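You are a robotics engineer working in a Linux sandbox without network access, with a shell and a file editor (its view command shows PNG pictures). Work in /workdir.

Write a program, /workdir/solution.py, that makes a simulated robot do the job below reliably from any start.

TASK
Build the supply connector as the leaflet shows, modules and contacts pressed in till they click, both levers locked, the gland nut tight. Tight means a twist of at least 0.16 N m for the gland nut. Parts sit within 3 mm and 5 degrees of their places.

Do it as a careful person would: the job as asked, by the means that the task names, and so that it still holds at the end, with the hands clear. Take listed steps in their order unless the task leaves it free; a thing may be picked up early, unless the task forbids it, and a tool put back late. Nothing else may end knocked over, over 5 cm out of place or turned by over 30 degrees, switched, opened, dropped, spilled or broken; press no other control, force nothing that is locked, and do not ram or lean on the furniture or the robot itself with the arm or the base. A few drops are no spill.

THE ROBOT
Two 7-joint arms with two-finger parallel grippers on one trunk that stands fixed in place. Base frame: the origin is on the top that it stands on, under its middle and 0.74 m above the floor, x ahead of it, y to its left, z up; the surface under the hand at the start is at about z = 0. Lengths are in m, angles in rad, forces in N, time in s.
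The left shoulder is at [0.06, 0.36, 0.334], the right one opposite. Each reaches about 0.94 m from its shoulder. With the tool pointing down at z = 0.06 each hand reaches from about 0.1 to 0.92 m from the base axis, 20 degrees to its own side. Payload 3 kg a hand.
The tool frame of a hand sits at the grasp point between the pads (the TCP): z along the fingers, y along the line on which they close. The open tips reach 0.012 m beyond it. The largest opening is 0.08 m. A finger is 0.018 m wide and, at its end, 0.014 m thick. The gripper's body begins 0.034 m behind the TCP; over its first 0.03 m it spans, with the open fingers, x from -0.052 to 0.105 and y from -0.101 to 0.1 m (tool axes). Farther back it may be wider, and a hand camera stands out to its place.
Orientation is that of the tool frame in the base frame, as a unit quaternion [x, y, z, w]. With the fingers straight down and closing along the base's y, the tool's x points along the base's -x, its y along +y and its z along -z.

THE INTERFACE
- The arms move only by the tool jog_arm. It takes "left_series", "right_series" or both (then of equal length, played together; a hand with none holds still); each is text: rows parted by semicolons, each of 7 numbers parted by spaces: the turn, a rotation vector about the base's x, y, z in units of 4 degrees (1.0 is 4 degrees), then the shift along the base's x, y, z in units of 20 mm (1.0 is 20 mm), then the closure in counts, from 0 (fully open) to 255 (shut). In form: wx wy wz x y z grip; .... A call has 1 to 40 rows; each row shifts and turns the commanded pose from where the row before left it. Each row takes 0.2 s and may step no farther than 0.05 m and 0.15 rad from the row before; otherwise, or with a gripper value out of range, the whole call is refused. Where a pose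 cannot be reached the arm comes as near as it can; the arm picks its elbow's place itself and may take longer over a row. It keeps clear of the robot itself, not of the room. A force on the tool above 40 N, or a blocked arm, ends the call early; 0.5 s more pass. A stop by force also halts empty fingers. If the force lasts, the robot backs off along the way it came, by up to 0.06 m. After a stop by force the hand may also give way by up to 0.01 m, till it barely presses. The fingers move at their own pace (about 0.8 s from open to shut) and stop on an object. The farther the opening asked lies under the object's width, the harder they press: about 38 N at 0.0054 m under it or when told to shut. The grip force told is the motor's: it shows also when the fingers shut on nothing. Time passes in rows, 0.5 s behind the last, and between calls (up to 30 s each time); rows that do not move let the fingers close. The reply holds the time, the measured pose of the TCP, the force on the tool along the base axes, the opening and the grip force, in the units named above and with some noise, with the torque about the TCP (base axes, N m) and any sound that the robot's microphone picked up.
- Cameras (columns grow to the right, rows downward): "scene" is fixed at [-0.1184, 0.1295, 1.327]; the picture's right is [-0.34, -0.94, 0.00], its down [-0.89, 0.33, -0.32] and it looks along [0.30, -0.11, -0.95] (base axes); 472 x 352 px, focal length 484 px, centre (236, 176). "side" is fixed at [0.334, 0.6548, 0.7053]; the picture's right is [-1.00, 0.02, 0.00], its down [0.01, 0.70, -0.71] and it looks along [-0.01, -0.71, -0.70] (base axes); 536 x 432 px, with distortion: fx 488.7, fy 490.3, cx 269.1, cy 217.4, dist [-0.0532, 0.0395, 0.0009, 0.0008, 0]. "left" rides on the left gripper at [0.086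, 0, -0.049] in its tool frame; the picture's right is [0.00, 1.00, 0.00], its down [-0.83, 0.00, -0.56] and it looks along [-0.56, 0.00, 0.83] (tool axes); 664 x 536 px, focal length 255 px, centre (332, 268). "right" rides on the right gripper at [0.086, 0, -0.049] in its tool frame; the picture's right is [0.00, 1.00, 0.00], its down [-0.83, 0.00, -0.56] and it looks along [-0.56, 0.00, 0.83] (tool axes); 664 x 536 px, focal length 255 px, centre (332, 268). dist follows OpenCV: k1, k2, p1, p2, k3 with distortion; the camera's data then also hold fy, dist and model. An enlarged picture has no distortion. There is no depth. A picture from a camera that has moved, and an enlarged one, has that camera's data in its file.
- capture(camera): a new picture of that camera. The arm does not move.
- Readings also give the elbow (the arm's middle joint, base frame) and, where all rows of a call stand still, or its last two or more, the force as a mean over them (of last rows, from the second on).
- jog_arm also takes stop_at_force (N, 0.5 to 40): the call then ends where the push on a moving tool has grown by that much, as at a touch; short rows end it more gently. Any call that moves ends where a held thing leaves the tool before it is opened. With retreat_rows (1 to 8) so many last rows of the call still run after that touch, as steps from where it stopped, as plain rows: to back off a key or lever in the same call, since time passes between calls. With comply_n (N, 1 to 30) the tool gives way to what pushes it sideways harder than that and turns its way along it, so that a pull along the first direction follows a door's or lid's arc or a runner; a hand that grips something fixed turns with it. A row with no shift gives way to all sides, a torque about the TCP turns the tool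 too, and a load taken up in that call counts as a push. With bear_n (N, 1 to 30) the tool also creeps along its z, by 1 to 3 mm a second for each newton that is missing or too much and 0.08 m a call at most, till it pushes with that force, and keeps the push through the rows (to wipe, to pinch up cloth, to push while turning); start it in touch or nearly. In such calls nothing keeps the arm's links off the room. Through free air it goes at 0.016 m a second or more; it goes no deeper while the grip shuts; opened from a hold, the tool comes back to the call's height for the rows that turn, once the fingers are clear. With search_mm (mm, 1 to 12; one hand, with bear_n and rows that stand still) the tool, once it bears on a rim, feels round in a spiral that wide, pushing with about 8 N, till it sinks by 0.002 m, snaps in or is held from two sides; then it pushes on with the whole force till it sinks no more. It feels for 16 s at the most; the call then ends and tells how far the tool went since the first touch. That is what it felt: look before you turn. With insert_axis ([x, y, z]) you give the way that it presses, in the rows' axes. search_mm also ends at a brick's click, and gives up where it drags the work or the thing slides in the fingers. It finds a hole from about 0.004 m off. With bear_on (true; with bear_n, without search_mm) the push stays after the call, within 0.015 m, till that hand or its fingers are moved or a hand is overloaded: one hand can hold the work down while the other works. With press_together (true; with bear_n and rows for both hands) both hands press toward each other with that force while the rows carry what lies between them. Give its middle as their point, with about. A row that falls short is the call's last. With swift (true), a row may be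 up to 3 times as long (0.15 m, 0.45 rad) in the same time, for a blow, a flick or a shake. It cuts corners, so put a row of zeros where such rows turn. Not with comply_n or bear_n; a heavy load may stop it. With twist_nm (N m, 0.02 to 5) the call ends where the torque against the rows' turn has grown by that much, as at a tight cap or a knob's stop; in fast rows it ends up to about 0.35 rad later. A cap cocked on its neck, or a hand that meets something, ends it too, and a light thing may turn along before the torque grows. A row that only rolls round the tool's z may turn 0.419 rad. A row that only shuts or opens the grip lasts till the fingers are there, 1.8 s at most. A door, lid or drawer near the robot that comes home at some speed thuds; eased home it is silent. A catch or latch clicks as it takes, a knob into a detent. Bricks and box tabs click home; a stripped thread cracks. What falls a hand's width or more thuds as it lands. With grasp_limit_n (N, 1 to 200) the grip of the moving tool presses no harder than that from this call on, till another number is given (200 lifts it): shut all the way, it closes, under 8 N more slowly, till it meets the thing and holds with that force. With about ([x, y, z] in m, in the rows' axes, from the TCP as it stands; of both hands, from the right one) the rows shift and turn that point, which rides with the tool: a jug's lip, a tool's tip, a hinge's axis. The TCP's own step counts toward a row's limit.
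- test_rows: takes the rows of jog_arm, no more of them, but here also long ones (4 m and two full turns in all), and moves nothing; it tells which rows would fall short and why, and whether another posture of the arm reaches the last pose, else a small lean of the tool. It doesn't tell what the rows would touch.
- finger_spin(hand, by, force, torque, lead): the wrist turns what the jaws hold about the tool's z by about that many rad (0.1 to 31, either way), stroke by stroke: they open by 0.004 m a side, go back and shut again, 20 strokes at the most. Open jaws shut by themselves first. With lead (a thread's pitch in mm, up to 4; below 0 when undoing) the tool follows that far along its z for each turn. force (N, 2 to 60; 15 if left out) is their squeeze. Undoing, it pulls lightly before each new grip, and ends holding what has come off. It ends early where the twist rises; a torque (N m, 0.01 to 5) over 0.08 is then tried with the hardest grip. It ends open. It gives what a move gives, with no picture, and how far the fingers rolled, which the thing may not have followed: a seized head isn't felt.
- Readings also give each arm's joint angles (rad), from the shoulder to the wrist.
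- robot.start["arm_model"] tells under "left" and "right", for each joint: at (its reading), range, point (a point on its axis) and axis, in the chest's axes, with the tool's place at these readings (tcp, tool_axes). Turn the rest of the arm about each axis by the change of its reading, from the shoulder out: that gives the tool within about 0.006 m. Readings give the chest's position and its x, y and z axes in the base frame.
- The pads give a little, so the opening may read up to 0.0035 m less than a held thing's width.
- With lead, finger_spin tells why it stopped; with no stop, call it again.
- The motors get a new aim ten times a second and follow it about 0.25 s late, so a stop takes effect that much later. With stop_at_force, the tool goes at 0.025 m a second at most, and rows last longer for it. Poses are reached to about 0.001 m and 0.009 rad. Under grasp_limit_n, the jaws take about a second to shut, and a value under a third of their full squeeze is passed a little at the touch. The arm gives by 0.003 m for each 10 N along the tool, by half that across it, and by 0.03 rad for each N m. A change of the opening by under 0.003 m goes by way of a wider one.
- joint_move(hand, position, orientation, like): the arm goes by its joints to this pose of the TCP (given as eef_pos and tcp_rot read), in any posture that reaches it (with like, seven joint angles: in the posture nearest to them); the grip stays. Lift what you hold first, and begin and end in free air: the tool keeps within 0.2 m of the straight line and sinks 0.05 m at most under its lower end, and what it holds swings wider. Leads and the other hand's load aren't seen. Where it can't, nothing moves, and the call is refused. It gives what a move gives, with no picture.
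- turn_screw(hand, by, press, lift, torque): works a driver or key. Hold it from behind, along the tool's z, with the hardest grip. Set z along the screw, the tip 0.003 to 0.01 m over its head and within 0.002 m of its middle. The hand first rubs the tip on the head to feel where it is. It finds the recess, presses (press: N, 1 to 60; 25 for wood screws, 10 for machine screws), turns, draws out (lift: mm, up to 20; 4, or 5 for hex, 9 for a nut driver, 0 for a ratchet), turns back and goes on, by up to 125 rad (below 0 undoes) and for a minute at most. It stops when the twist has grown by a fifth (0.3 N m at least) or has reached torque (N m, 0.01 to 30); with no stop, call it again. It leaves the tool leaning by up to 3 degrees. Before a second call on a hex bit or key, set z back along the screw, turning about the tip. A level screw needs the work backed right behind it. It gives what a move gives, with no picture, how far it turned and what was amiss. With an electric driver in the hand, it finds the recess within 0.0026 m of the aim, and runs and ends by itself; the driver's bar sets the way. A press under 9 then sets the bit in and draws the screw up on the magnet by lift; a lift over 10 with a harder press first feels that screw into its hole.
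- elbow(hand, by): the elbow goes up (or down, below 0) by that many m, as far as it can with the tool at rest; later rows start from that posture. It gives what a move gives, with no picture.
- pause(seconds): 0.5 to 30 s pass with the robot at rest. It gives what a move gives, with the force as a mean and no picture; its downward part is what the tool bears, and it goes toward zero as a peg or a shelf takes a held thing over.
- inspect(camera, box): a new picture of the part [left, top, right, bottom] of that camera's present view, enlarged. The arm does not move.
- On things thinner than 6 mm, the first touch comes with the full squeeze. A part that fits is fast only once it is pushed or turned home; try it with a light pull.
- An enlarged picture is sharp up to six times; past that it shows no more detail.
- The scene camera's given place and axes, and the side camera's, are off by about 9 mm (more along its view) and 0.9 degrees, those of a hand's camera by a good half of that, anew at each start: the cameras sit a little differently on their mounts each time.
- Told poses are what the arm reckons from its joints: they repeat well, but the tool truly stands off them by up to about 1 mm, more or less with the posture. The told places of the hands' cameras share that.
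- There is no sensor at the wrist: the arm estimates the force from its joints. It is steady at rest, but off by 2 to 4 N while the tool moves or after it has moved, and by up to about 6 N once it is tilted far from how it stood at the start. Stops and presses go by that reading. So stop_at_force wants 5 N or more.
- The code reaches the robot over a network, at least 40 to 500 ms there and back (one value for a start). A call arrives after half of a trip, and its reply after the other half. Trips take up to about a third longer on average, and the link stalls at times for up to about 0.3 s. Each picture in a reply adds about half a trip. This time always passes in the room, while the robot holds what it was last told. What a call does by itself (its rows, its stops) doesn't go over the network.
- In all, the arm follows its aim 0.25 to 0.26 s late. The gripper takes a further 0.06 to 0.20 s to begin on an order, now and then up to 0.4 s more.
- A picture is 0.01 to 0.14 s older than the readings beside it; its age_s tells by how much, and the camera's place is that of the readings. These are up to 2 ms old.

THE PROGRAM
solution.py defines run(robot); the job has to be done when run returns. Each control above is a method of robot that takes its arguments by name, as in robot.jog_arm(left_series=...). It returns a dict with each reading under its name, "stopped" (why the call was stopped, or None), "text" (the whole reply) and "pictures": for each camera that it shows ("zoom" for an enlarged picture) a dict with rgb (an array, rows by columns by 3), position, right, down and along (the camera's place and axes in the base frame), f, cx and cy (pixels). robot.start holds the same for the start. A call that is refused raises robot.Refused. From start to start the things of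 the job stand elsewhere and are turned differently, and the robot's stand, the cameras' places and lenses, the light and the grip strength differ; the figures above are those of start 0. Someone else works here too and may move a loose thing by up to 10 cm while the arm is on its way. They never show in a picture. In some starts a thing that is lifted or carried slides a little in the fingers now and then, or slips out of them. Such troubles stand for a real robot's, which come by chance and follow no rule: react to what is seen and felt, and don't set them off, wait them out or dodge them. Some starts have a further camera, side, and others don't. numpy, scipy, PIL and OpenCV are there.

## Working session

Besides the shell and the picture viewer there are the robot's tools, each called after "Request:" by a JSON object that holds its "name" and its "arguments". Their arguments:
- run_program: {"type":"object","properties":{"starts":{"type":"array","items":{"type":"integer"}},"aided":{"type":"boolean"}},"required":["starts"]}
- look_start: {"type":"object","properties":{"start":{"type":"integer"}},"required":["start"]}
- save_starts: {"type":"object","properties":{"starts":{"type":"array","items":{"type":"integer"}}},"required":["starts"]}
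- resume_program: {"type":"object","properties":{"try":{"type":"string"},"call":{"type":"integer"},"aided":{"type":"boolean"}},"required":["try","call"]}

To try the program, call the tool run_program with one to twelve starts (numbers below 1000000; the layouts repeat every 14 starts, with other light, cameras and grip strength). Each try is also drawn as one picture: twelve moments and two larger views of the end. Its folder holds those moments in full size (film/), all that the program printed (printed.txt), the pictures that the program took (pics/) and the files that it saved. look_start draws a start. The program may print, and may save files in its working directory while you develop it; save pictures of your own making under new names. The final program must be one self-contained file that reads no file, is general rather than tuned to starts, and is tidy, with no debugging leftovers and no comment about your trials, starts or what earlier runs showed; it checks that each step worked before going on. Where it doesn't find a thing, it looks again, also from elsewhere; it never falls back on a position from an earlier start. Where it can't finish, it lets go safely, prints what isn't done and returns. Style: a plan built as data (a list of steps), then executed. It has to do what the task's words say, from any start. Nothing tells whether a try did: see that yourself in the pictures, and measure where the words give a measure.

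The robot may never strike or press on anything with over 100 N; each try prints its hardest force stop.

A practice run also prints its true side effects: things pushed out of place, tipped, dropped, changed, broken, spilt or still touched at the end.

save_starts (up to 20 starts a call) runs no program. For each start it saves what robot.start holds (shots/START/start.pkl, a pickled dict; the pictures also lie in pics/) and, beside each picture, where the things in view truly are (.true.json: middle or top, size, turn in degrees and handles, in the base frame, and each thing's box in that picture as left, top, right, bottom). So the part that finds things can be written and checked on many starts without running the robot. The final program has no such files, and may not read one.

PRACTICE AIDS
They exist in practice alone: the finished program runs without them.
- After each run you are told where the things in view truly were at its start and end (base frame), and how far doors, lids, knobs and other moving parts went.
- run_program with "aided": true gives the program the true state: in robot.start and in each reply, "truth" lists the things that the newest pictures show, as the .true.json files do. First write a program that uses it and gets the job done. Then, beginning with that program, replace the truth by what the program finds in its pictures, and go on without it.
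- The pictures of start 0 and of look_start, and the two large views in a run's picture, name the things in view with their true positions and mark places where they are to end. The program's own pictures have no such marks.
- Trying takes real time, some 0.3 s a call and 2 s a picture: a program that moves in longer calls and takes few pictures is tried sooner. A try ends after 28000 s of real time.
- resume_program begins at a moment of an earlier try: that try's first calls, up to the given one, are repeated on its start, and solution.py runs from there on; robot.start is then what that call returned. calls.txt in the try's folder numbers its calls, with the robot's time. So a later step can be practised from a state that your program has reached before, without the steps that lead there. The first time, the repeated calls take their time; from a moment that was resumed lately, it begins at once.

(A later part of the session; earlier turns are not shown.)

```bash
    cell.jog(hand, [home.shifted(-Z * 1.5 * MM)], 0.012, stop_at_force=6)
    let_go(cell, hand)
    thing.pose = goals.poses[number]


def regrip(cell, thing):
    """Moves a part that cannot go straight to its seat onto open bench, turning it upright as far as may be."""
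    for attitude in ways_to_lie(thing):
        pick = plan_pick(cell, thing, free_spots(cell, thing, attitude))
        if pick:
            take(cell, thing, pick)
            return put_down(cell, pick.hand)
    cell.lose(thing, "cannot be gripped where it seems to lie")


# ----------------------------------------------------------------- fitting

def seat_goals(thing, seat):
    fitting = FITTINGS[thing.kind]
    lifts = np.unique(np.linspace(0, fitting.guided, 4)) * MM
    poses = [twin.shifted(Z * lift) for twin in twins(thing, seat) for lift in lifts]
    return Goals(poses, np.resize(lifts, len(poses)) / (4 * MM), fitting.clear * MM)


def line_up(cell, hand, host, seat, height):
    """Brings the held part to a height above its seat, by sight; returns the tool's pose for the seat itself."""
    for round_ in range(4):
        look_in_hand(cell, hand)
        home = look_at_host(cell, hand, host) * seat * cell.loads[hand][1].inv()
        miss = np.linalg.norm((home.p - cell.tool(hand).p)[:2])
        cell.settle(hand, home.shifted(Z * (height + 8 * MM * (round_ == 0))), 0.06)
        if round_ and miss < 1.5 * MM:
            break
    return home


def insert(cell, hand, host, seat, lift):
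    """Lowers the held part into its guide, down to a lift above its seat, and presses it home if that is none."""
    thing = cell.loads[hand][0]
    fitting = FITTINGS[thing.kind]
    for _ in range(2):
        if thing.kind == "gasket":
            line_up(cell, hand, host, seat, 0.045)
        home = line_up(cell, hand, host, seat, (fitting.mouth + 4) * MM)

        def height():
            return cell.tool(hand).p[2] - home.p[2]

        depth = lift + 1.5 * MM if thing.kind == "gasket" else lift or -2 * MM
        cell.jog(hand, [home.shifted(Z * depth)], 0.01, rest=2, stop_at_force=10 if fitting.force > 5 else 6)
        DEBUG("in", ((cell.tool(hand).p - home.p) * 1e3).round(1), cell.force(hand), "lift", lift * 1e3)
        inside = max(lift + 2.5 * MM, 0.5 * fitting.mouth * MM)
        if height() > inside:
            cell.jog(hand, [], rest=4, bear_n=min(fitting.force, 12), search_mm=4, insert_axis=DOWN)
            DEBUG("search", ((cell.tool(hand).p - home.p) * 1e3).round(1), cell.force(hand), cell.now["text"][-300:])
        if height() < inside:
            break
        rise(cell, hand, (fitting.mouth + 14) * MM - height())
    else:
        raise Trouble(f"the {thing.name} does not go in")
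    for extra in (0, 5) if fitting.clicks else (0,):
        if not lift and not cell.clicks and thing.kind not in ("gasket", "nut"):
            cell.jog(hand, [], rest=10, bear_n=fitting.force + extra, insert_axis=DOWN)
            DEBUG("bear", ((cell.tool(hand).p - home.p) * 1e3).round(1), cell.force(hand), cell.clicks)


def excess_height(cell, hand, thing, host, seat):
    """Looks by how much a part stands above its seat."""
    view = cell.look(hand, box_round(thing, 16 * MM))
    thing.pose = host_in(cell, hand, view, host) * seat
    others, fits = cell.solids([thing]), []
    for height in np.arange(0, FITTINGS[thing.kind].mouth + 1, 5) * MM:
        ways = freedom([X * 0.8 * MM, Y * 0.8 * MM, Z * 4 * MM], [Z * DEG])
        fits.append(fit_shape([view], thing.shape, thing.pose.shifted(Z * height), ways, others))
    fit = max(fits, key=lambda fit: fit.share - 8 * abs(fit.pose.p[2] - thing.pose.p[2]))
    DEBUG("seated", thing.name, show(fit.pose), ((fit.pose.p - thing.pose.p) * 1e3).round(1), "%.2f %d" % (fit.share, fit.amount), "clicks", cell.clicks)
    if fit.share < 0.25:
        cell.lose(thing, "is not in its seat")
    return fit.pose.p[2] - thing.pose.p[2]


def reach(cell, tools, costs, opening, without, approach=HOVER):
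    """Brings the handier hand above the best of some tool poses; returns the hand and the pose's number."""
    options = []
    for hand in HANDS:
        space = cell.space(hand, without, other_at_rest=True)
        slack = space.tool_slack(np.array([tool.p for tool in tools]), np.array([tool.R for tool in tools]), opening)
        costs_here = np.where(slack > 0, costs + MM / (np.abs(slack) + MM), np.inf)
        options.append((*handiest(cell, space, tools, costs_here, approach), hand))
    _, number, q, hand = min(options, key=lambda option: option[0])
    if number is None:
        raise Trouble("no hand can get there")
    cell.take_turn(hand)
    cell.set_fingers(hand, opening, grasp_limit_n=FULL_GRIP)
    cell.go(hand, q)
    return hand, number


def press(cell, thing, host, seat):
    """Presses a part home with the fingertips; returns the hand and by how much they found it too high."""
    fitting, heights = FITTINGS[thing.kind], []
    for spots in fitting.pads:
        yaws = np.array([90, 270] if fitting.straddle else [90, 270, 0, 180]) * DEG
        tips = [seat * Pose(np.array(spot) * MM + Z * FINGER_TIP, pointing_down(yaw)) for spot in spots for yaw in yaws]
        costs = np.repeat(np.arange(len(spots)), len(yaws))
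        hand, number = reach(cell, [host.pose * tip.shifted(Z * MM) for tip in tips], costs, fitting.straddle, [thing])
        home = look_at_host(cell, hand, host) * tips[number]
        cell.settle(hand, home.shifted(Z * (fitting.mouth + 5) * MM))
        cell.jog(hand, [home.shifted(-Z * 3 * MM)], 0.012, stop_at_force=6)
        cell.jog(hand, [], rest=12, bear_n=min(fitting.force + 5, 30))
        heights.append(cell.tool(hand).p[2] - home.p[2])
        DEBUG("pressed", np.round(heights[-1] * 1e3, 1), cell.force(hand), cell.clicks)
        rise(cell, hand)
    return hand, max(heights)


def in_guide(thing, seat):
    """Whether a part stands in the mouth of its seat."""
    for twin in twins(thing, thing.pose):
        offset = seat.inv() * twin
        if (np.hypot(*offset.p[:2]) < 3 * MM and offset.p[2] < (FITTINGS[thing.kind].mouth - 2) * MM
                and seat.gap(twin)[1] < 12 * DEG):
            return True
    return False


def put_in(cell, thing, host, seat):
    """Takes a loose part to its seat and lets it go there; returns the hand."""
    for _ in range(3):
        goals = seat_goals(thing, host.pose * seat)
        pick = plan_pick(cell, thing, goals)
        if pick:
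            break
        regrip(cell, thing)
    else:
        raise Trouble(f"no grip takes the {thing.name} to its seat")
    take(cell, thing, pick)
    goal = host.pose.inv() * goals.poses[deliver(cell, pick.hand, goals)]
    cell.clicks, lift = 0, round(goal.p[2] - seat.p[2], 4)
    insert(cell, pick.hand, host, goal.shifted(-Z * lift), lift)
    let_go(cell, pick.hand)
    return pick.hand


def fit_part(cell, name, host_name, seat):
    """Puts a part into its seat on a host, presses it home and checks that it is."""
    if name not in cell.things:
        search(cell, cell.last_seen)
    if name not in cell.things:
        raise Trouble(f"the {name} is nowhere to be seen")
    thing, host = cell.things[name], cell.things[host_name]
    clicks = FITTINGS[thing.kind].clicks
    if not in_guide(thing, host.pose * seat):
        hand = put_in(cell, thing, host, seat)
        excess = excess_height(cell, hand, thing, host, seat)
        thing.fitted = bool(cell.clicks) and excess < 6 * MM if clicks else excess < 2 * MM
    if not thing.fitted:
        thing.pose = host.pose * seat
        hand, felt = press(cell, thing, host, seat)
        seen = excess_height(cell, hand, thing, host, seat)
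        thing.fitted = (clicks and cell.clicks and seen < 6 * MM) or (felt + seen) / 2 < (1.2 if clicks else 2.2) * MM
    if not thing.fitted:
        cell.lose(thing, "does not go home")
    thing.pose = host.pose * seat


# ------------------------------------------------------- levers and the nut

def lever_angle(cell, hand, lever):
    """Looks how far a lever is raised."""
    housing = cell.things["housing"]
    poses = [lever_pose(lever.name, angle) for angle in np.linspace(0, LEVER_TRAVEL, 7)]
    view = cell.look(hand, np.concatenate([box_round(lever, 0.025, housing.pose * pose) for pose in poses]))
    base, others = host_in(cell, hand, view, housing), cell.solids([lever])
    fits = [fit_shape([view], lever.shape, base * pose, freedom([(base * pose).R[:, 0] * 5 * MM, (base * pose).R[:, 1] * MM]), others)
            for pose in poses]
    fit = max(fits, key=Fit.evidence)
    pivot = base * lever_pose(lever.name, 0) * ROLLER.inv()
    _, y, z = pivot.inv()(fit.pose.p) - [0, 0, 0]
    angle = np.arctan2(z, y) - np.arctan2(ROLLER.p[2], ROLLER.p[1])
    DEBUG("lever", lever.name, round(angle / DEG, 1), [round(f.share, 2) for f in fits], int(fit.amount))
    lever.pose = housing.pose * lever_pose(lever.name, np.clip(angle, 0, LEVER_TRAVEL))
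    return angle, base


def lever_path(base, name, start, R):
    """Tool poses that keep the pads on a lever's roller from an angle to just past its stop."""
    return [Pose((base * lever_pose(name, angle)).p - R[:, 2] * PAD_MIDDLE, R)
            for angle in np.linspace(start, LEVER_TRAVEL + 4 * DEG, 14)]


def lock_lever(cell, name):
    """Takes a lever by the ends of its roller and swings it up against the hood."""
    lever, outward = cell.things[name], cell.housing.R @ rot(Z, LEVERS[name]) @ Y
    _, y, z = (cell.housing * lever_pose(name, 0) * ROLLER.inv()).inv()(lever.pose.p)
    start, options = np.arctan2(z, y) - np.arctan2(ROLLER.p[2], ROLLER.p[1]), []
    for hand, lean, side in product(HANDS, np.radians([25, 15, 35, 45, 55]), (1, -1)):
        along, closing = -Z * np.cos(lean) - outward * np.sin(lean), side * np.cross(outward, Z)
        R = np.c_[np.cross(closing, along), closing, along]
        path = lever_path(cell.housing, name, start, R)[:-1]
        path = [path[-1].shifted(-along * 0.04), *path[::-3], path[0].shifted(-along * HOVER)]
        space = cell.space(hand, [lever], other_at_rest=True)
        slack = space.tool_slack(np.array([tool.p for tool in path]), R, WIDEST).min()
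        q, cost = cell.ranked(hand, *space.postures_along(path), REST_POSTURE) if slack > 0 else ((), ())
        if len(q):
            options.append((0.5 * cost[0] + 3 * abs(lean - 25 * DEG) + 3 * MM / (slack + MM), len(options), hand, R, q))
    if not options:
        raise Trouble(f"no hand can get at the {name}")
    _, _, hand, R, q = sorted(options)[max(cell.tries - 1, 0) % len(options)]
    cell.take_turn(hand)
    cell.set_fingers(hand, WIDEST, grasp_limit_n=FULL_GRIP)
    cell.go(hand, q)
    start, base = lever_angle(cell, hand, lever)
    path = lever_path(base, name, np.clip(start, 0, LEVER_TRAVEL) if start > 6 * DEG else 0, R)
    cell.settle(hand, path[0].shifted(-R[:, 2] * 0.035))
    blocked = cell.jog(hand, [path[0]], 0.025, rest=2, stop_at_force=8) and cell.tool(hand).gap(path[0])[0] > 4 * MM
    if not blocked and cell.set_fingers(hand, 0) > 0.055:
        cell.jog(hand, path[1:], 0.025, rest=3, stop_at_force=30)
        DEBUG("swung", ((cell.tool(hand).p - path[-2].p) * 1e3).round(1), cell.force(hand), cell.opening(hand))
    cell.aims[hand] = cell.tool(hand)
    cell.set_fingers(hand, WIDEST)
    cell.jog(hand, [cell.tool(hand).shifted(-R[:, 2] * 0.04)], 0.06, rest=2)
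    if lever_angle(cell, hand, lever)[0] < LEVER_TRAVEL - 4 * DEG:
        raise Trouble(f"the {name} is not locked")
    lever.pose = cell.housing * lever_pose(name, LEVER_TRAVEL)


def nut_in(cell, hand, nut, hood):
    """Looks how the nut sits on the hood's thread."""
    view = cell.look(hand, box_round(nut, 0.03))
    base = host_in(cell, hand, view, hood)
    start = base * hood.pose.inv() * nut.pose
    ways = freedom([X * MM, Y * MM, Z * 5 * MM], [Z * 12 * DEG])
    fit = max((fit_shape([view], nut.shape, start * Pose(R=rot(Z, yaw * DEG)), ways, cell.solids([nut]), guesses=2)
               for yaw in (0, 20, -20)), key=lambda fit: fit.share)
    DEBUG("nut", show(base.inv() * fit.pose), "%.2f" % fit.share)
    if fit.share < 0.3:
        cell.lose(nut, "is not on the thread")
    return fit.pose, (base.inv() * fit.pose).p[2]


def tighten_nut(cell, seat, home, twist):
    """Screws the nut down from its seat on the thread to its home height, until it takes a twist."""
    if "nut" not in cell.things or not cell.things["nut"].fitted:
        fit_part(cell, "nut", "hood", seat)
    nut, hood = cell.things["nut"], cell.things["hood"]
    grip = Pose(Z * (11.5 * MM + PAD_MIDDLE), pointing_down(90 * DEG))
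    tools = [twin * grip for twin in twins(nut, nut.pose)]
    hand, number = reach(cell, tools, np.zeros(len(tools)), 0.052, [nut])
    pose, _ = nut_in(cell, hand, nut, hood)
    tool = min((twin * grip for twin in twins(nut, pose)), key=lambda tool: tool.gap(tools[number])[1])
    cell.settle(hand, tool.shifted(Z * 0.03))
    if cell.jog(hand, [tool], 0.025, rest=2, stop_at_force=8) and cell.tool(hand).gap(tool)[0] > 3 * MM:
        raise Trouble("the fingers do not get round the nut")
    tight = 0
    for _ in range(5):
        reply = cell.ask("finger_spin", hand=hand, by=3.0 if tight else 20.0, force=15, torque=twist, lead=1.5)
        DEBUG("spun", ((cell.tool(hand).p - tool.p) * 1e3).round(1), cell.joints(hand)[6], reply["text"][-400:])
        tight = tight + 1 if "rose to the torque" in reply["text"] else 0
        if tight == 2:
            break
    cell.aims[hand], cell.openings[hand] = cell.tool(hand), max(cell.opening(hand), 0.05)
    rise(cell, hand)
    _, height = nut_in(cell, hand, nut, hood)
    nut.pose = hood.pose * Pose(Z * np.clip(height, home, seat.p[2]))
    if tight < 2 or height > home + 2.2 * MM:
        raise Trouble("the nut is not tight")
E
cat > src/z_plan.py <<'E'


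# ---------------------------------------------------------------- the plan

@dataclass
class Step:
    title: str
    action: object
    arguments: tuple = ()
    tries: int = 7


def raise_hands(cell):
    for hand in HANDS:
        rise(cell, hand, max(0.36 - cell.tool(hand).p[2], 0))


def survey(cell):
    search(cell)
    if missing(cell):
        print("Not seen so far:", ", ".join(missing(cell)))


NUT_SEAT = Pose(Z * 72.4 * MM)
PLAN = [
    Step("raising the hands", raise_hands),
    Step("finding the housing", find_housing, tries=2),
    *[Step(f"calibrating the {hand} camera", calibrate, (hand,), 4) for hand in HANDS],
    Step("finding the parts", survey, tries=2),
    Step("the frame in the housing", fit_part, ("frame", "housing", Pose(Z * 40 * MM))),
    *[Step(f"the {name} in the frame", fit_part, (name, "frame", Pose([0, (2.5 - k) * POCKET_PITCH, 3 * MM])))
      for k, name in enumerate(MODULES)],
    *[Step(f"the {name} in the black module", fit_part, (name, "black module", Pose([side * HOLE_OFFSET, 0, 20 * MM])))
      for name, side in zip(SORTS["contact"].names, (1, -1))],
    Step("the gasket on the housing", fit_part, ("gasket", "housing", Pose(Z * 36 * MM))),
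    Step("the hood on the housing", fit_part, ("hood", "housing", Pose(Z * 42 * MM))),
    *[Step(f"locking the {name}", lock_lever, (name,), 5) for name in LEVERS],
    Step("the plug in the hood", fit_part, ("plug", "hood", Pose(Z * 66 * MM))),
    Step("the nut on the hood", fit_part, ("nut", "hood", NUT_SEAT)),
    Step("tightening the nut", tighten_nut, (NUT_SEAT, 68 * MM, 0.3), 4),
]


def recover(cell):
    """After a failed try: lifts the hands clear and puts down what they hold."""
    for hand in HANDS:
        for _ in range(3):
            try:
                if cell.tool(hand).p[2] < 0.19:
                    rise(cell, hand, min(0.19 - cell.tool(hand).p[2], 0.05))
                if cell.loads[hand]:
                    put_down(cell, hand)
                break
            except (Trouble, cell.robot.Refused) as trouble:
                print(f"While clearing the {hand} hand: {trouble}")
        if cell.loads[hand]:
            set_down_blindly(cell, hand)


def set_down_blindly(cell, hand):
    """Lowers the held part until it touches whatever is under it, and lets it go."""
    thing = cell.loads[hand][0]
    try:
        cell.jog(hand, [cell.tool(hand).shifted(-Z * cell.tool(hand).p[2])], 0.025, stop_at_force=6)
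        let_go(cell, hand)
        cell.lose(thing, "was set down out of place")
    except Lost as lost:
        print(lost)


def carry_out(cell, step):
    for cell.tries in range(step.tries):
        DEBUG("=====", step.title, cell.tries, checkpoint(cell, step))
        try:
            step.action(cell, *step.arguments)
            return True
        except (Trouble, cell.robot.Refused) as trouble:
            print(f"Trouble with {step.title}: {trouble}")
            recover(cell)
    return False


def withdraw(cell):
    for hand in HANDS:
        try:
            cell.rest(hand)
        except Trouble as trouble:
            print(f"The {hand} arm stays where it is: {trouble}")


def execute(cell, plan):
    for number, step in enumerate(plan):
        if not carry_out(cell, step):
            print("Not done:", "; ".join(left.title for left in plan[number:]))
            break
    else:
        print("The connector is built.")
    withdraw(cell)


def run(robot):
    execute(Cell(robot), PLAN)
E
python - <<'E'
s=open('/workdir/src/f_cell.py').read()
s=s.replace('''    squash: float = 1.0 ''','''    width: float = 0.0      # between the fingers, as it was last taken
    squash: float = 1.0 ''')
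open('/workdir/src/f_cell.py','w').write(s)
s=open('/workdir/w/dev.py').read()
s+='''def checkpoint(cell,step):
    n=[s.title for s in PLAN].index(step.title)
    dump(cell,'%d_%d'%(n,cell.tries)); return 'step %d cpu %d'%(n,time.process_time())
_print=print
def print(*a,**k):
    _print(*a,**k)
    if 'file' not in k and 'real' in DEV and str(a[0]).startswith(('Trouble','Not ','The ','While','Putting')): _print(*[str(x)[:150] for x in a],file=DEV['real'])
DEBUG=_print
'''
s=s.replace("print('STATE',tag,'call',DEV['calls'])","_print('STATE',tag,'call',DEV['calls'])")
open('/workdir/w/dev.py','w').write(s)
E
cat > w/log.sh <<'E'
#!/bin/bash
# log.sh RUN [from-pattern]: the program's own lines
f=$(ls -d /workdir/runs/$1* | tail -1)/calls.log
sed -n "/${2:-.}/,\$p" $f | grep -v '^[0-9]\|^     view\|^STATE\|^  cand\|^  tint\|^  round\|^FOUND' | cut -c1-${W:-190}
E
chmod +x w/log.sh; ./w/build.sh dev; python -c "import solution"; rm -f calls.log; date
```

```text
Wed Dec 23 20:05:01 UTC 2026
```

Request:
{"name": "run_program", "arguments": {"starts": [54]}}

```text
start 54: the program ran to its end; ended at 703 s after 417 calls; force stops 1, the hardest at 43 N; side effects: none; picture: runs/036_start54/film.png
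truly, at the start (base frame, m): module frame middle [0.399, -0.016, 0.009], turned 137.0 degrees; red gasket middle [0.197, -0.343, 0.013], turned -93.0 degrees; connector hood middle [0.374, -0.474, 0.04], turned 140.0 degrees; blue gland plug middle [0.253, -0.586, 0.012], turned 18.0 degrees; beige signal module middle [0.456, 0.159, 0.018], turned -37.0 degrees; blue air module middle [0.284, 0.396, 0.018], turned -19.0 degrees; black power module middle [0.296, 0.175, 0.022], turned 128.0 degrees; green data module middle [0.427, 0.088, 0.018], turned -110.0 degrees; orange motor module middle [0.241, 0.208, 0.022], turned 52.0 degrees; white coax module middle [0.057, 0.163, 0.018], turned 90.0 degrees; power contact middle [0.163, -0.008, 0.017], turned 91.0 degrees; power contact middle [0.32, -0.22, 0.017], turned 148.0 degrees; gland nut middle [0.329, -0.346, 0.013], turned 21.0 degrees; connector leaflet middle [0.607, -0.102, 0.133], turned -95.0 degrees; contact rack middle [0.37, -0.165, 0.009], turned -90.0 degrees; left locking lever middle [0.255, 0.023, 0.027], turned to 48.0 degrees (shut 0.0, open 48.0)
truly, at the end (base frame, m): module frame middle [0.256, -0.077, 0.049], turned -90.0 degrees; red gasket middle [0.197, -0.343, 0.013], turned -93.0 degrees; connector hood middle [0.374, -0.474, 0.04], turned 140.0 degrees; blue gland plug middle [0.253, -0.586, 0.012], turned 18.0 degrees; beige signal module middle [0.256, -0.029, 0.061], turned -90.0 degrees; blue air module middle [0.256, -0.05, 0.061], turned 90.0 degrees; black power module middle [0.256, -0.07, 0.061], turned 90.0 degrees; green data module middle [0.256, -0.091, 0.061], turned -90.0 degrees; orange motor module middle [0.256, -0.111, 0.061], turned 90.0 degrees; white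 coax module middle [0.256, -0.132, 0.061], turned 90.0 degrees; power contact middle [0.263, -0.07, 0.08], turned -14.0 degrees; power contact middle [0.248, -0.07, 0.08], turned 180.0 degrees; gland nut middle [0.329, -0.346, 0.013], turned 21.0 degrees
truly, parts that move: left locking lever turns from 0 (shut) to 48 (open) degrees: 48 at the start, 48 to 48 on the way, 48 at the end; right locking lever turns from 0 (shut) to 48 (open) degrees: 48 at the start, 48 to 48 on the way, 48 at the end
Trouble with the beige module in the frame: the beige module is not where it was
Trouble with the gasket on the housing: the gasket cannot be gripped where it seems to lie
Trouble with the gasket on the housing: the gasket cannot be gripped where it seems to lie
Trouble with the gasket on the housing: the gasket cannot be gripped where it seems to lie
Trouble with the gasket on the housing: the gasket cannot be gripped where it seems to lie
Trouble with the gasket on the housing: the gasket cannot be gripped where it seems to lie
Trouble with the gasket on the housing: the gasket cannot be gripped where it seems to lie
Trouble with the gasket on the housing: the gasket cannot be gripped where it seems to lie
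Not done: the gasket on the housing; the hood on the housing; locking the left lever; locking the right lever; the plug in the hood; the nut on the hood; tighte
```

```bash
cd /workdir; w/log.sh 036 | cut -c1-130 | head -120
```

```text
===== raising the hands 0 step 0 cpu 0
===== finding the housing 0 step 1 cpu 0
housing [253.8  -74.67   3.23] yaw -0.10 tilt 0.00 0.555824469261465
===== calibrating the left camera 0 step 2 cpu 1
calib left [-1.5385  2.855   2.8186] [ 0.0137 -0.4684 -0.3613] [255.72 -80.57   1.39] yaw -0.01 tilt 0.00 0.8758650836544019
===== calibrating the right camera 0 step 3 cpu 6
calib right [ 4.7774 -1.8312  9.0593] [0.0483 0.0109 0.3501] [255.45 -79.85  -0.11] yaw 0.01 tilt 0.00 0.2640686275370888
===== finding the parts 0 step 4 cpu 11
leaflet [514.45 -94.36   2.71] yaw -4.98 tilt 0.00 0.47906945613434276
===== the frame in the housing 0 step 5 cpu 50
pick frame ('left', '[ 0.   0.  23.5] yaw 90.00 tilt 180.00', 55, np.float64(1.5))
loose frame [395.98 -13.02   0.  ] yaw -133.47 tilt 0.00 moved [-1.3  0.3  0. ] 0.46 287
gripped 38.0 [-0.0834 -0.1791  0.4   ]
held frame moved [-0.4  0.6 -1.8] [-0. -0.  0.] 0.71 312
held frame moved [-0.   0.  -0.1] [-0.1 -0.  -0. ] 0.68 290
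host housing [255.42 -80.55   2.17] yaw -0.31 tilt 0.00 moved [-0.  -0.7  2.2] 0.62 219
held frame moved [ 0.  -0.   0.1] [-0.1  0.   0. ] 0.66 290
host housing [255.46 -80.61   1.43] yaw -0.10 tilt 0.00 moved [ 0.  -0.8  1.4] 0.63 251
in [-0.3  0.4  0.3] [ 0.  -1.4  0.5] lift 0.0
bear [-0.1 -0.   0.3] [-0.7  0.6  6.7] 0
host housing [255.75 -80.46   2.01] yaw -0.13 tilt 0.00 moved [ 0.3 -0.6  2. ] 0.63 437
seated frame [255.83 -80.66  41.68] yaw -0.13 tilt 0.00 [ 0.1 -0.2 -0.3] 0.75 267 clicks 0
===== the beige module in the frame 0 step 6 cpu 51
pick beige module ('left', '[ 0.   0.  30.5] yaw 90.00 tilt 180.00', 46, np.float64(1.2))
loose beige module [457.98 157.1    0.  ] yaw 53.59 tilt 0.00 moved [ 0.7 -0.6  0. ] 0.40 168
Trouble with the beige module in the frame: the beige module is not where it was
===== the beige module in the frame 1 step 6 cpu 52
pick beige module ('left', '[ 0.   0.  30.5] yaw 90.00 tilt 180.00', 46, np.float64(1.2))
loose beige module [457.99 156.88   0.  ] yaw 53.10 tilt 0.00 moved [ 1.5 -0.9  0. ] 0.40 168
gripped 29.4 [-0.1888  0.2191 -0.1   ]
held beige module moved [ 2.3  0.4 -2.4] [ 0.  -1.  -0.1] 0.61 169
held beige module moved [0.1 0.  0. ] [ 0.   0.2 -0.1] 0.61 170
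host frame [255.5  -80.67  41.61] yaw -0.19 tilt 0.00 moved [ 0.1 -0.8  1.6] 0.75 144
held beige module moved [ 0.1 -0.1 -0.1] [ 0.  -0.1  0.2] 0.61 170
host frame [255.71 -80.74  41.82] yaw -0.13 tilt 0.00 moved [ 0.3 -0.9  1.8] 0.52 131
in [-0.1  0.   4.5] [-0.3  0.5  1.5] lift 2.3
host frame [256.15 -81.03  41.52] yaw -0.14 tilt 0.00 moved [ 0.7 -1.2  1.5] 0.75 194
seated beige module [256.36 -29.64  48.61] yaw -0.15 tilt 0.00 [ 0.1 -0.1  4.1] 0.65 151 clicks 0
host frame [256.01 -81.15  41.55] yaw -0.20 tilt 0.00 moved [ 0.6 -1.3  1.5] 0.63 241
pressed -2.2 [-6.6  5.7 26.5] 1
host frame [256.37 -81.52  41.51] yaw -0.16 tilt 0.00 moved [ 0.9 -1.7  1.5] 0.63 213
seated beige module [256.57 -29.43  45.3 ] yaw -0.06 tilt 0.00 [0.1 0.6 0.8] 0.66 149 clicks 1
===== the blue module in the frame 0 step 7 cpu 57
pick blue module ('left', '[ 0.   0.  30.5] yaw 90.00 tilt 180.00', 46, np.float64(2.3))
loose blue module [282.58 396.35   0.  ] yaw -108.81 tilt 0.00 moved [-2.2  0.4  0. ] 0.44 144
gripped 29.4 [ 0.0188 -0.0458  0.2   ]
held blue module moved [ 0.4  0.4 -2.3] [ 0.1 -1.   0.1] 0.61 146
EXC 156 joint_move it found no way there; nothing moved
EXC from [0.607, 0.183, -0.922, 2.751, -2.665, -0.314, -1.091] to [0.704, -0.262, -0.664, 2.836, -1.624, 0.31, -1.295]  feet links
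held blue module moved [ 0.3 -0.  -0. ] [0.  0.2 0. ] 0.60 142
host frame [256.35 -81.48  41.59] yaw -0.17 tilt 0.00 moved [ 0.9 -1.6  1.6] 0.63 166
held blue module moved [ 0. -0. -0.] [-0. -0. -0.] 0.57 127
host frame [256.54 -81.33  41.82] yaw -0.20 tilt 0.00 moved [ 1.1 -1.5  1.8] 0.63 121
in [-0.5  0.6  5.1] [-4.5 -1.8  0.4] lift 0.0
bear [-0.2  0.2  0.4] [-9.1  4.7 20.4] 1
host frame [256.59 -81.71  41.53] yaw -0.07 tilt 0.00 moved [ 1.1 -1.9  1.5] 0.73 129
seated blue module [256.74 -50.72  44.82] yaw -0.34 tilt 0.00 [0.1 0.1 0.3] 0.69 117 clicks 1
===== the black module in the frame 0 step 8 cpu 58
pick black module ('right', '[ 0.   0.  30.5] yaw 90.00 tilt 180.00', 46, np.float64(1.7))
loose black module [296.34 175.38   4.  ] yaw -142.11 tilt 0.00 moved [-0.6  1.   0. ] 0.69 120
gripped 29.9 [-0.3393 -0.1825  0.5   ]
held black module moved [-0.6  0.5 -0.1] [-0.1  0.1 -0. ] 0.68 121
held black module moved [-0.2  0.1 -0. ] [-0.1 -0.1 -0.2] 0.64 121
host frame [256.39 -80.67  39.81] yaw -0.00 tilt 0.00 moved [ 0.9 -0.8 -0.2] 0.76 245
held black module moved [ 0. -0. -0.] [-0.1 -0.  -0.1] 0.65 121
host frame [256.57 -80.59  39.92] yaw 0.00 tilt 0.00 moved [ 1.1 -0.7 -0.1] 0.77 217
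in [-0.4  0.8  3.7] [-0.7 -1.1 -0.9] lift 0.0
bear [-0.3  1.  -0.8] [-7.1 -5.2 27.4] 1
host frame [256.35 -80.46  39.67] yaw -0.00 tilt 0.00 moved [ 0.9 -0.6 -0.3] 0.70 138
seated black module [256.37 -70.04  42.64] yaw 0.11 tilt 0.00 [ 0.   0.1 -0. ] 0.55 100 clicks 1
===== the green module in the frame 0 step 9 cpu 59
pick green module ('left', '[ 0.   0.  30.5] yaw 90.00 tilt 180.00', 46, np.float64(1.2))
loose green module [427.07  86.41   0.  ] yaw -20.17 tilt 0.00 moved [-1.5 -0.8 -0. ] 0.42 148
gripped 29.4 [0.5295 0.1902 0.9   ]
held green module moved [ 1.2  0.9 -2.3] [-0.1 -0.7  0.1] 0.64 142
held green module moved [ 0.2 -0.  -0.1] [-0.   0.1 -0. ] 0.62 146
host frame [256.36 -81.29  41.63] yaw -0.10 tilt 0.00 moved [ 0.9 -1.4  1.6] 0.68 158
held green module moved [0.1 0.  0.1] [-0.1  0.2  0.1] 0.54 136
host frame [257.15 -81.11  42.8 ] yaw 0.05 tilt 0.00 moved [ 1.7 -1.3  2.8] 0.75 104
in [-1.  -0.1  3.7] [-4.8 -1.   1. ] lift 0.0
bear [-0.9 -0.2 -1.1] [-6.6  5.3 21.7] 1
host frame [256.51 -78.55  41.53] yaw -0.04 tilt 0.00 moved [1.1 1.3 1.5] 0.73 103
seated green module [256.15 -88.7   48.  ] yaw -0.23 tilt 0.00 [-0.4  0.1  3.5] 0.42 121 clicks 1
===== the orange module in the frame 0 step 10 cpu 60
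pick orange module ('right', '[ 0.   0.  30.5] yaw 90.00 tilt 180.00', 46, np.float64(2.2))
loose orange module [241.49 208.54   4.  ] yaw 141.77 tilt 0.00 moved [-0.4  0.6  0. ] 0.63 149
gripped 29.4 [ 0.0122 -0.1435  0.6   ]
held orange module moved [ 0.2 -0.  -1.4] [ 0.3 -1.1  0.1] 0.65 151
held orange module moved [ 0.2  0.  -0.1] [-0.1  0.2 -0.1] 0.65 151
host frame [256.22 -80.64  39.38] yaw 0.01 tilt 0.00 moved [ 0.8 -0.8 -0.6] 0.77 165
held orange module moved [ 0. -0.  0.] [-0.   0.  -0.1] 0.66 151
host frame [256.3  -80.67  39.86] yaw 0.07 tilt 0.00 moved [ 0.9 -0.8 -0.1] 0.73 127
in [-0.3  0.3  3.7] [ 1.  -1.2 -2.1] lift 0.0
bear [-0.1  1.  -1.1] [-0.6 -0.5 -2. ] 1
host frame [256.21 -80.27  39.41] yaw 0.08 tilt 0.00 moved [ 0.8 -0.4 -0.6] 0.77 126
seated orange module [ 256.38 -110.82   42.87] yaw 0.09 tilt 0.00 [0.1 0.3 0.5] 0.61 129 clicks 1
===== the white module in the frame 0 step 11 cpu 62
pick white module ('right', '[ 0.    0.91 30.38] yaw 90.00 tilt 165.00', 46, np.float64(2.9))
loose white module [ 58.03 164.22   0.  ] yaw -179.89 tilt 0.00 moved [-0.2  1.5  0. ] 0.56 137
gripped 29.4 [ 0.0638 -0.0164 -0.0807]
held white module moved [ 0.   0.  -0.4] [ 0.3 -1.7  0.1] 0.62 118
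EXC 267 joint_move it found no way there; nothing moved
EXC from [0.445, 0.005, 0.51, 2.714, -1.398, -0.07, 0.972] to [0.634, 0.078, -0.071, 2.646, -2.53, -0.364, 1.562]  feet links ['33
held white module moved [-0.1 -0.  -0.1] [ 0.1 -0.4  0.1] 0.59 118
host frame [256.45 -79.63  39.7 ] yaw -0.01 tilt 0.00 moved [ 1.   0.2 -0.3] 0.62 143
held white module moved [-0.1  0.   0.7] [-0.3  3.1 -0.3] 0.61 117
host frame [256.5  -79.87  39.83] yaw 0.06 tilt 0.00 moved [ 1.  -0.  -0.2] 0.64 127
in [-0.5 -0.3  3. ] [ 0.4 -0.3 -3.1] lift 0.0
bear [-0.4  0.  -0.9] [ 1.3  0.4 23.5] 1
host frame [256.12 -80.28  39.94] yaw -0.02 tilt 0.00 moved [ 0.7 -0.4 -0.1] 0.73 95
seated white module [ 256.   -132.81   43.67] yaw 0.09 tilt 0.00 [-0.1 -1.   0.7] 0.47 113 clicks 1
===== the first contact in the black module 0 step 12 cpu 63
pick first contact ('left', '[ 0.   0.  31.5] yaw -90.00 tilt 180.00', 27, np.float64(1.5))
loose first contact [162.21  -8.57  -0.  ] yaw 105.85 tilt 0.00 moved [-1.9 -0.6  0. ] 0.43 56
gripped 9.9 [0.2891 0.3747 0.8   ]
held first contact moved [ 2.3 -0.  -3.5] [ 0.9 -1.7  0. ] 0.49 50
held first contact moved [-0.5 -0.   0.6] [-0.  1.  0.] 0.63 50
host black module [255.9  -70.27  44.7 ] yaw -0.06 tilt 0.00 moved [ 0.4 -0.7  1.7] 0.59 98
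held first contact moved [ 0.1  0.  -0.1] [-0.  -0.1  0. ] 0.62 51
host black module [255.8  -70.49  44.92] yaw -0.05 tilt 0.00 moved [ 0.4 -0.9  1.9] 0.61 94
```

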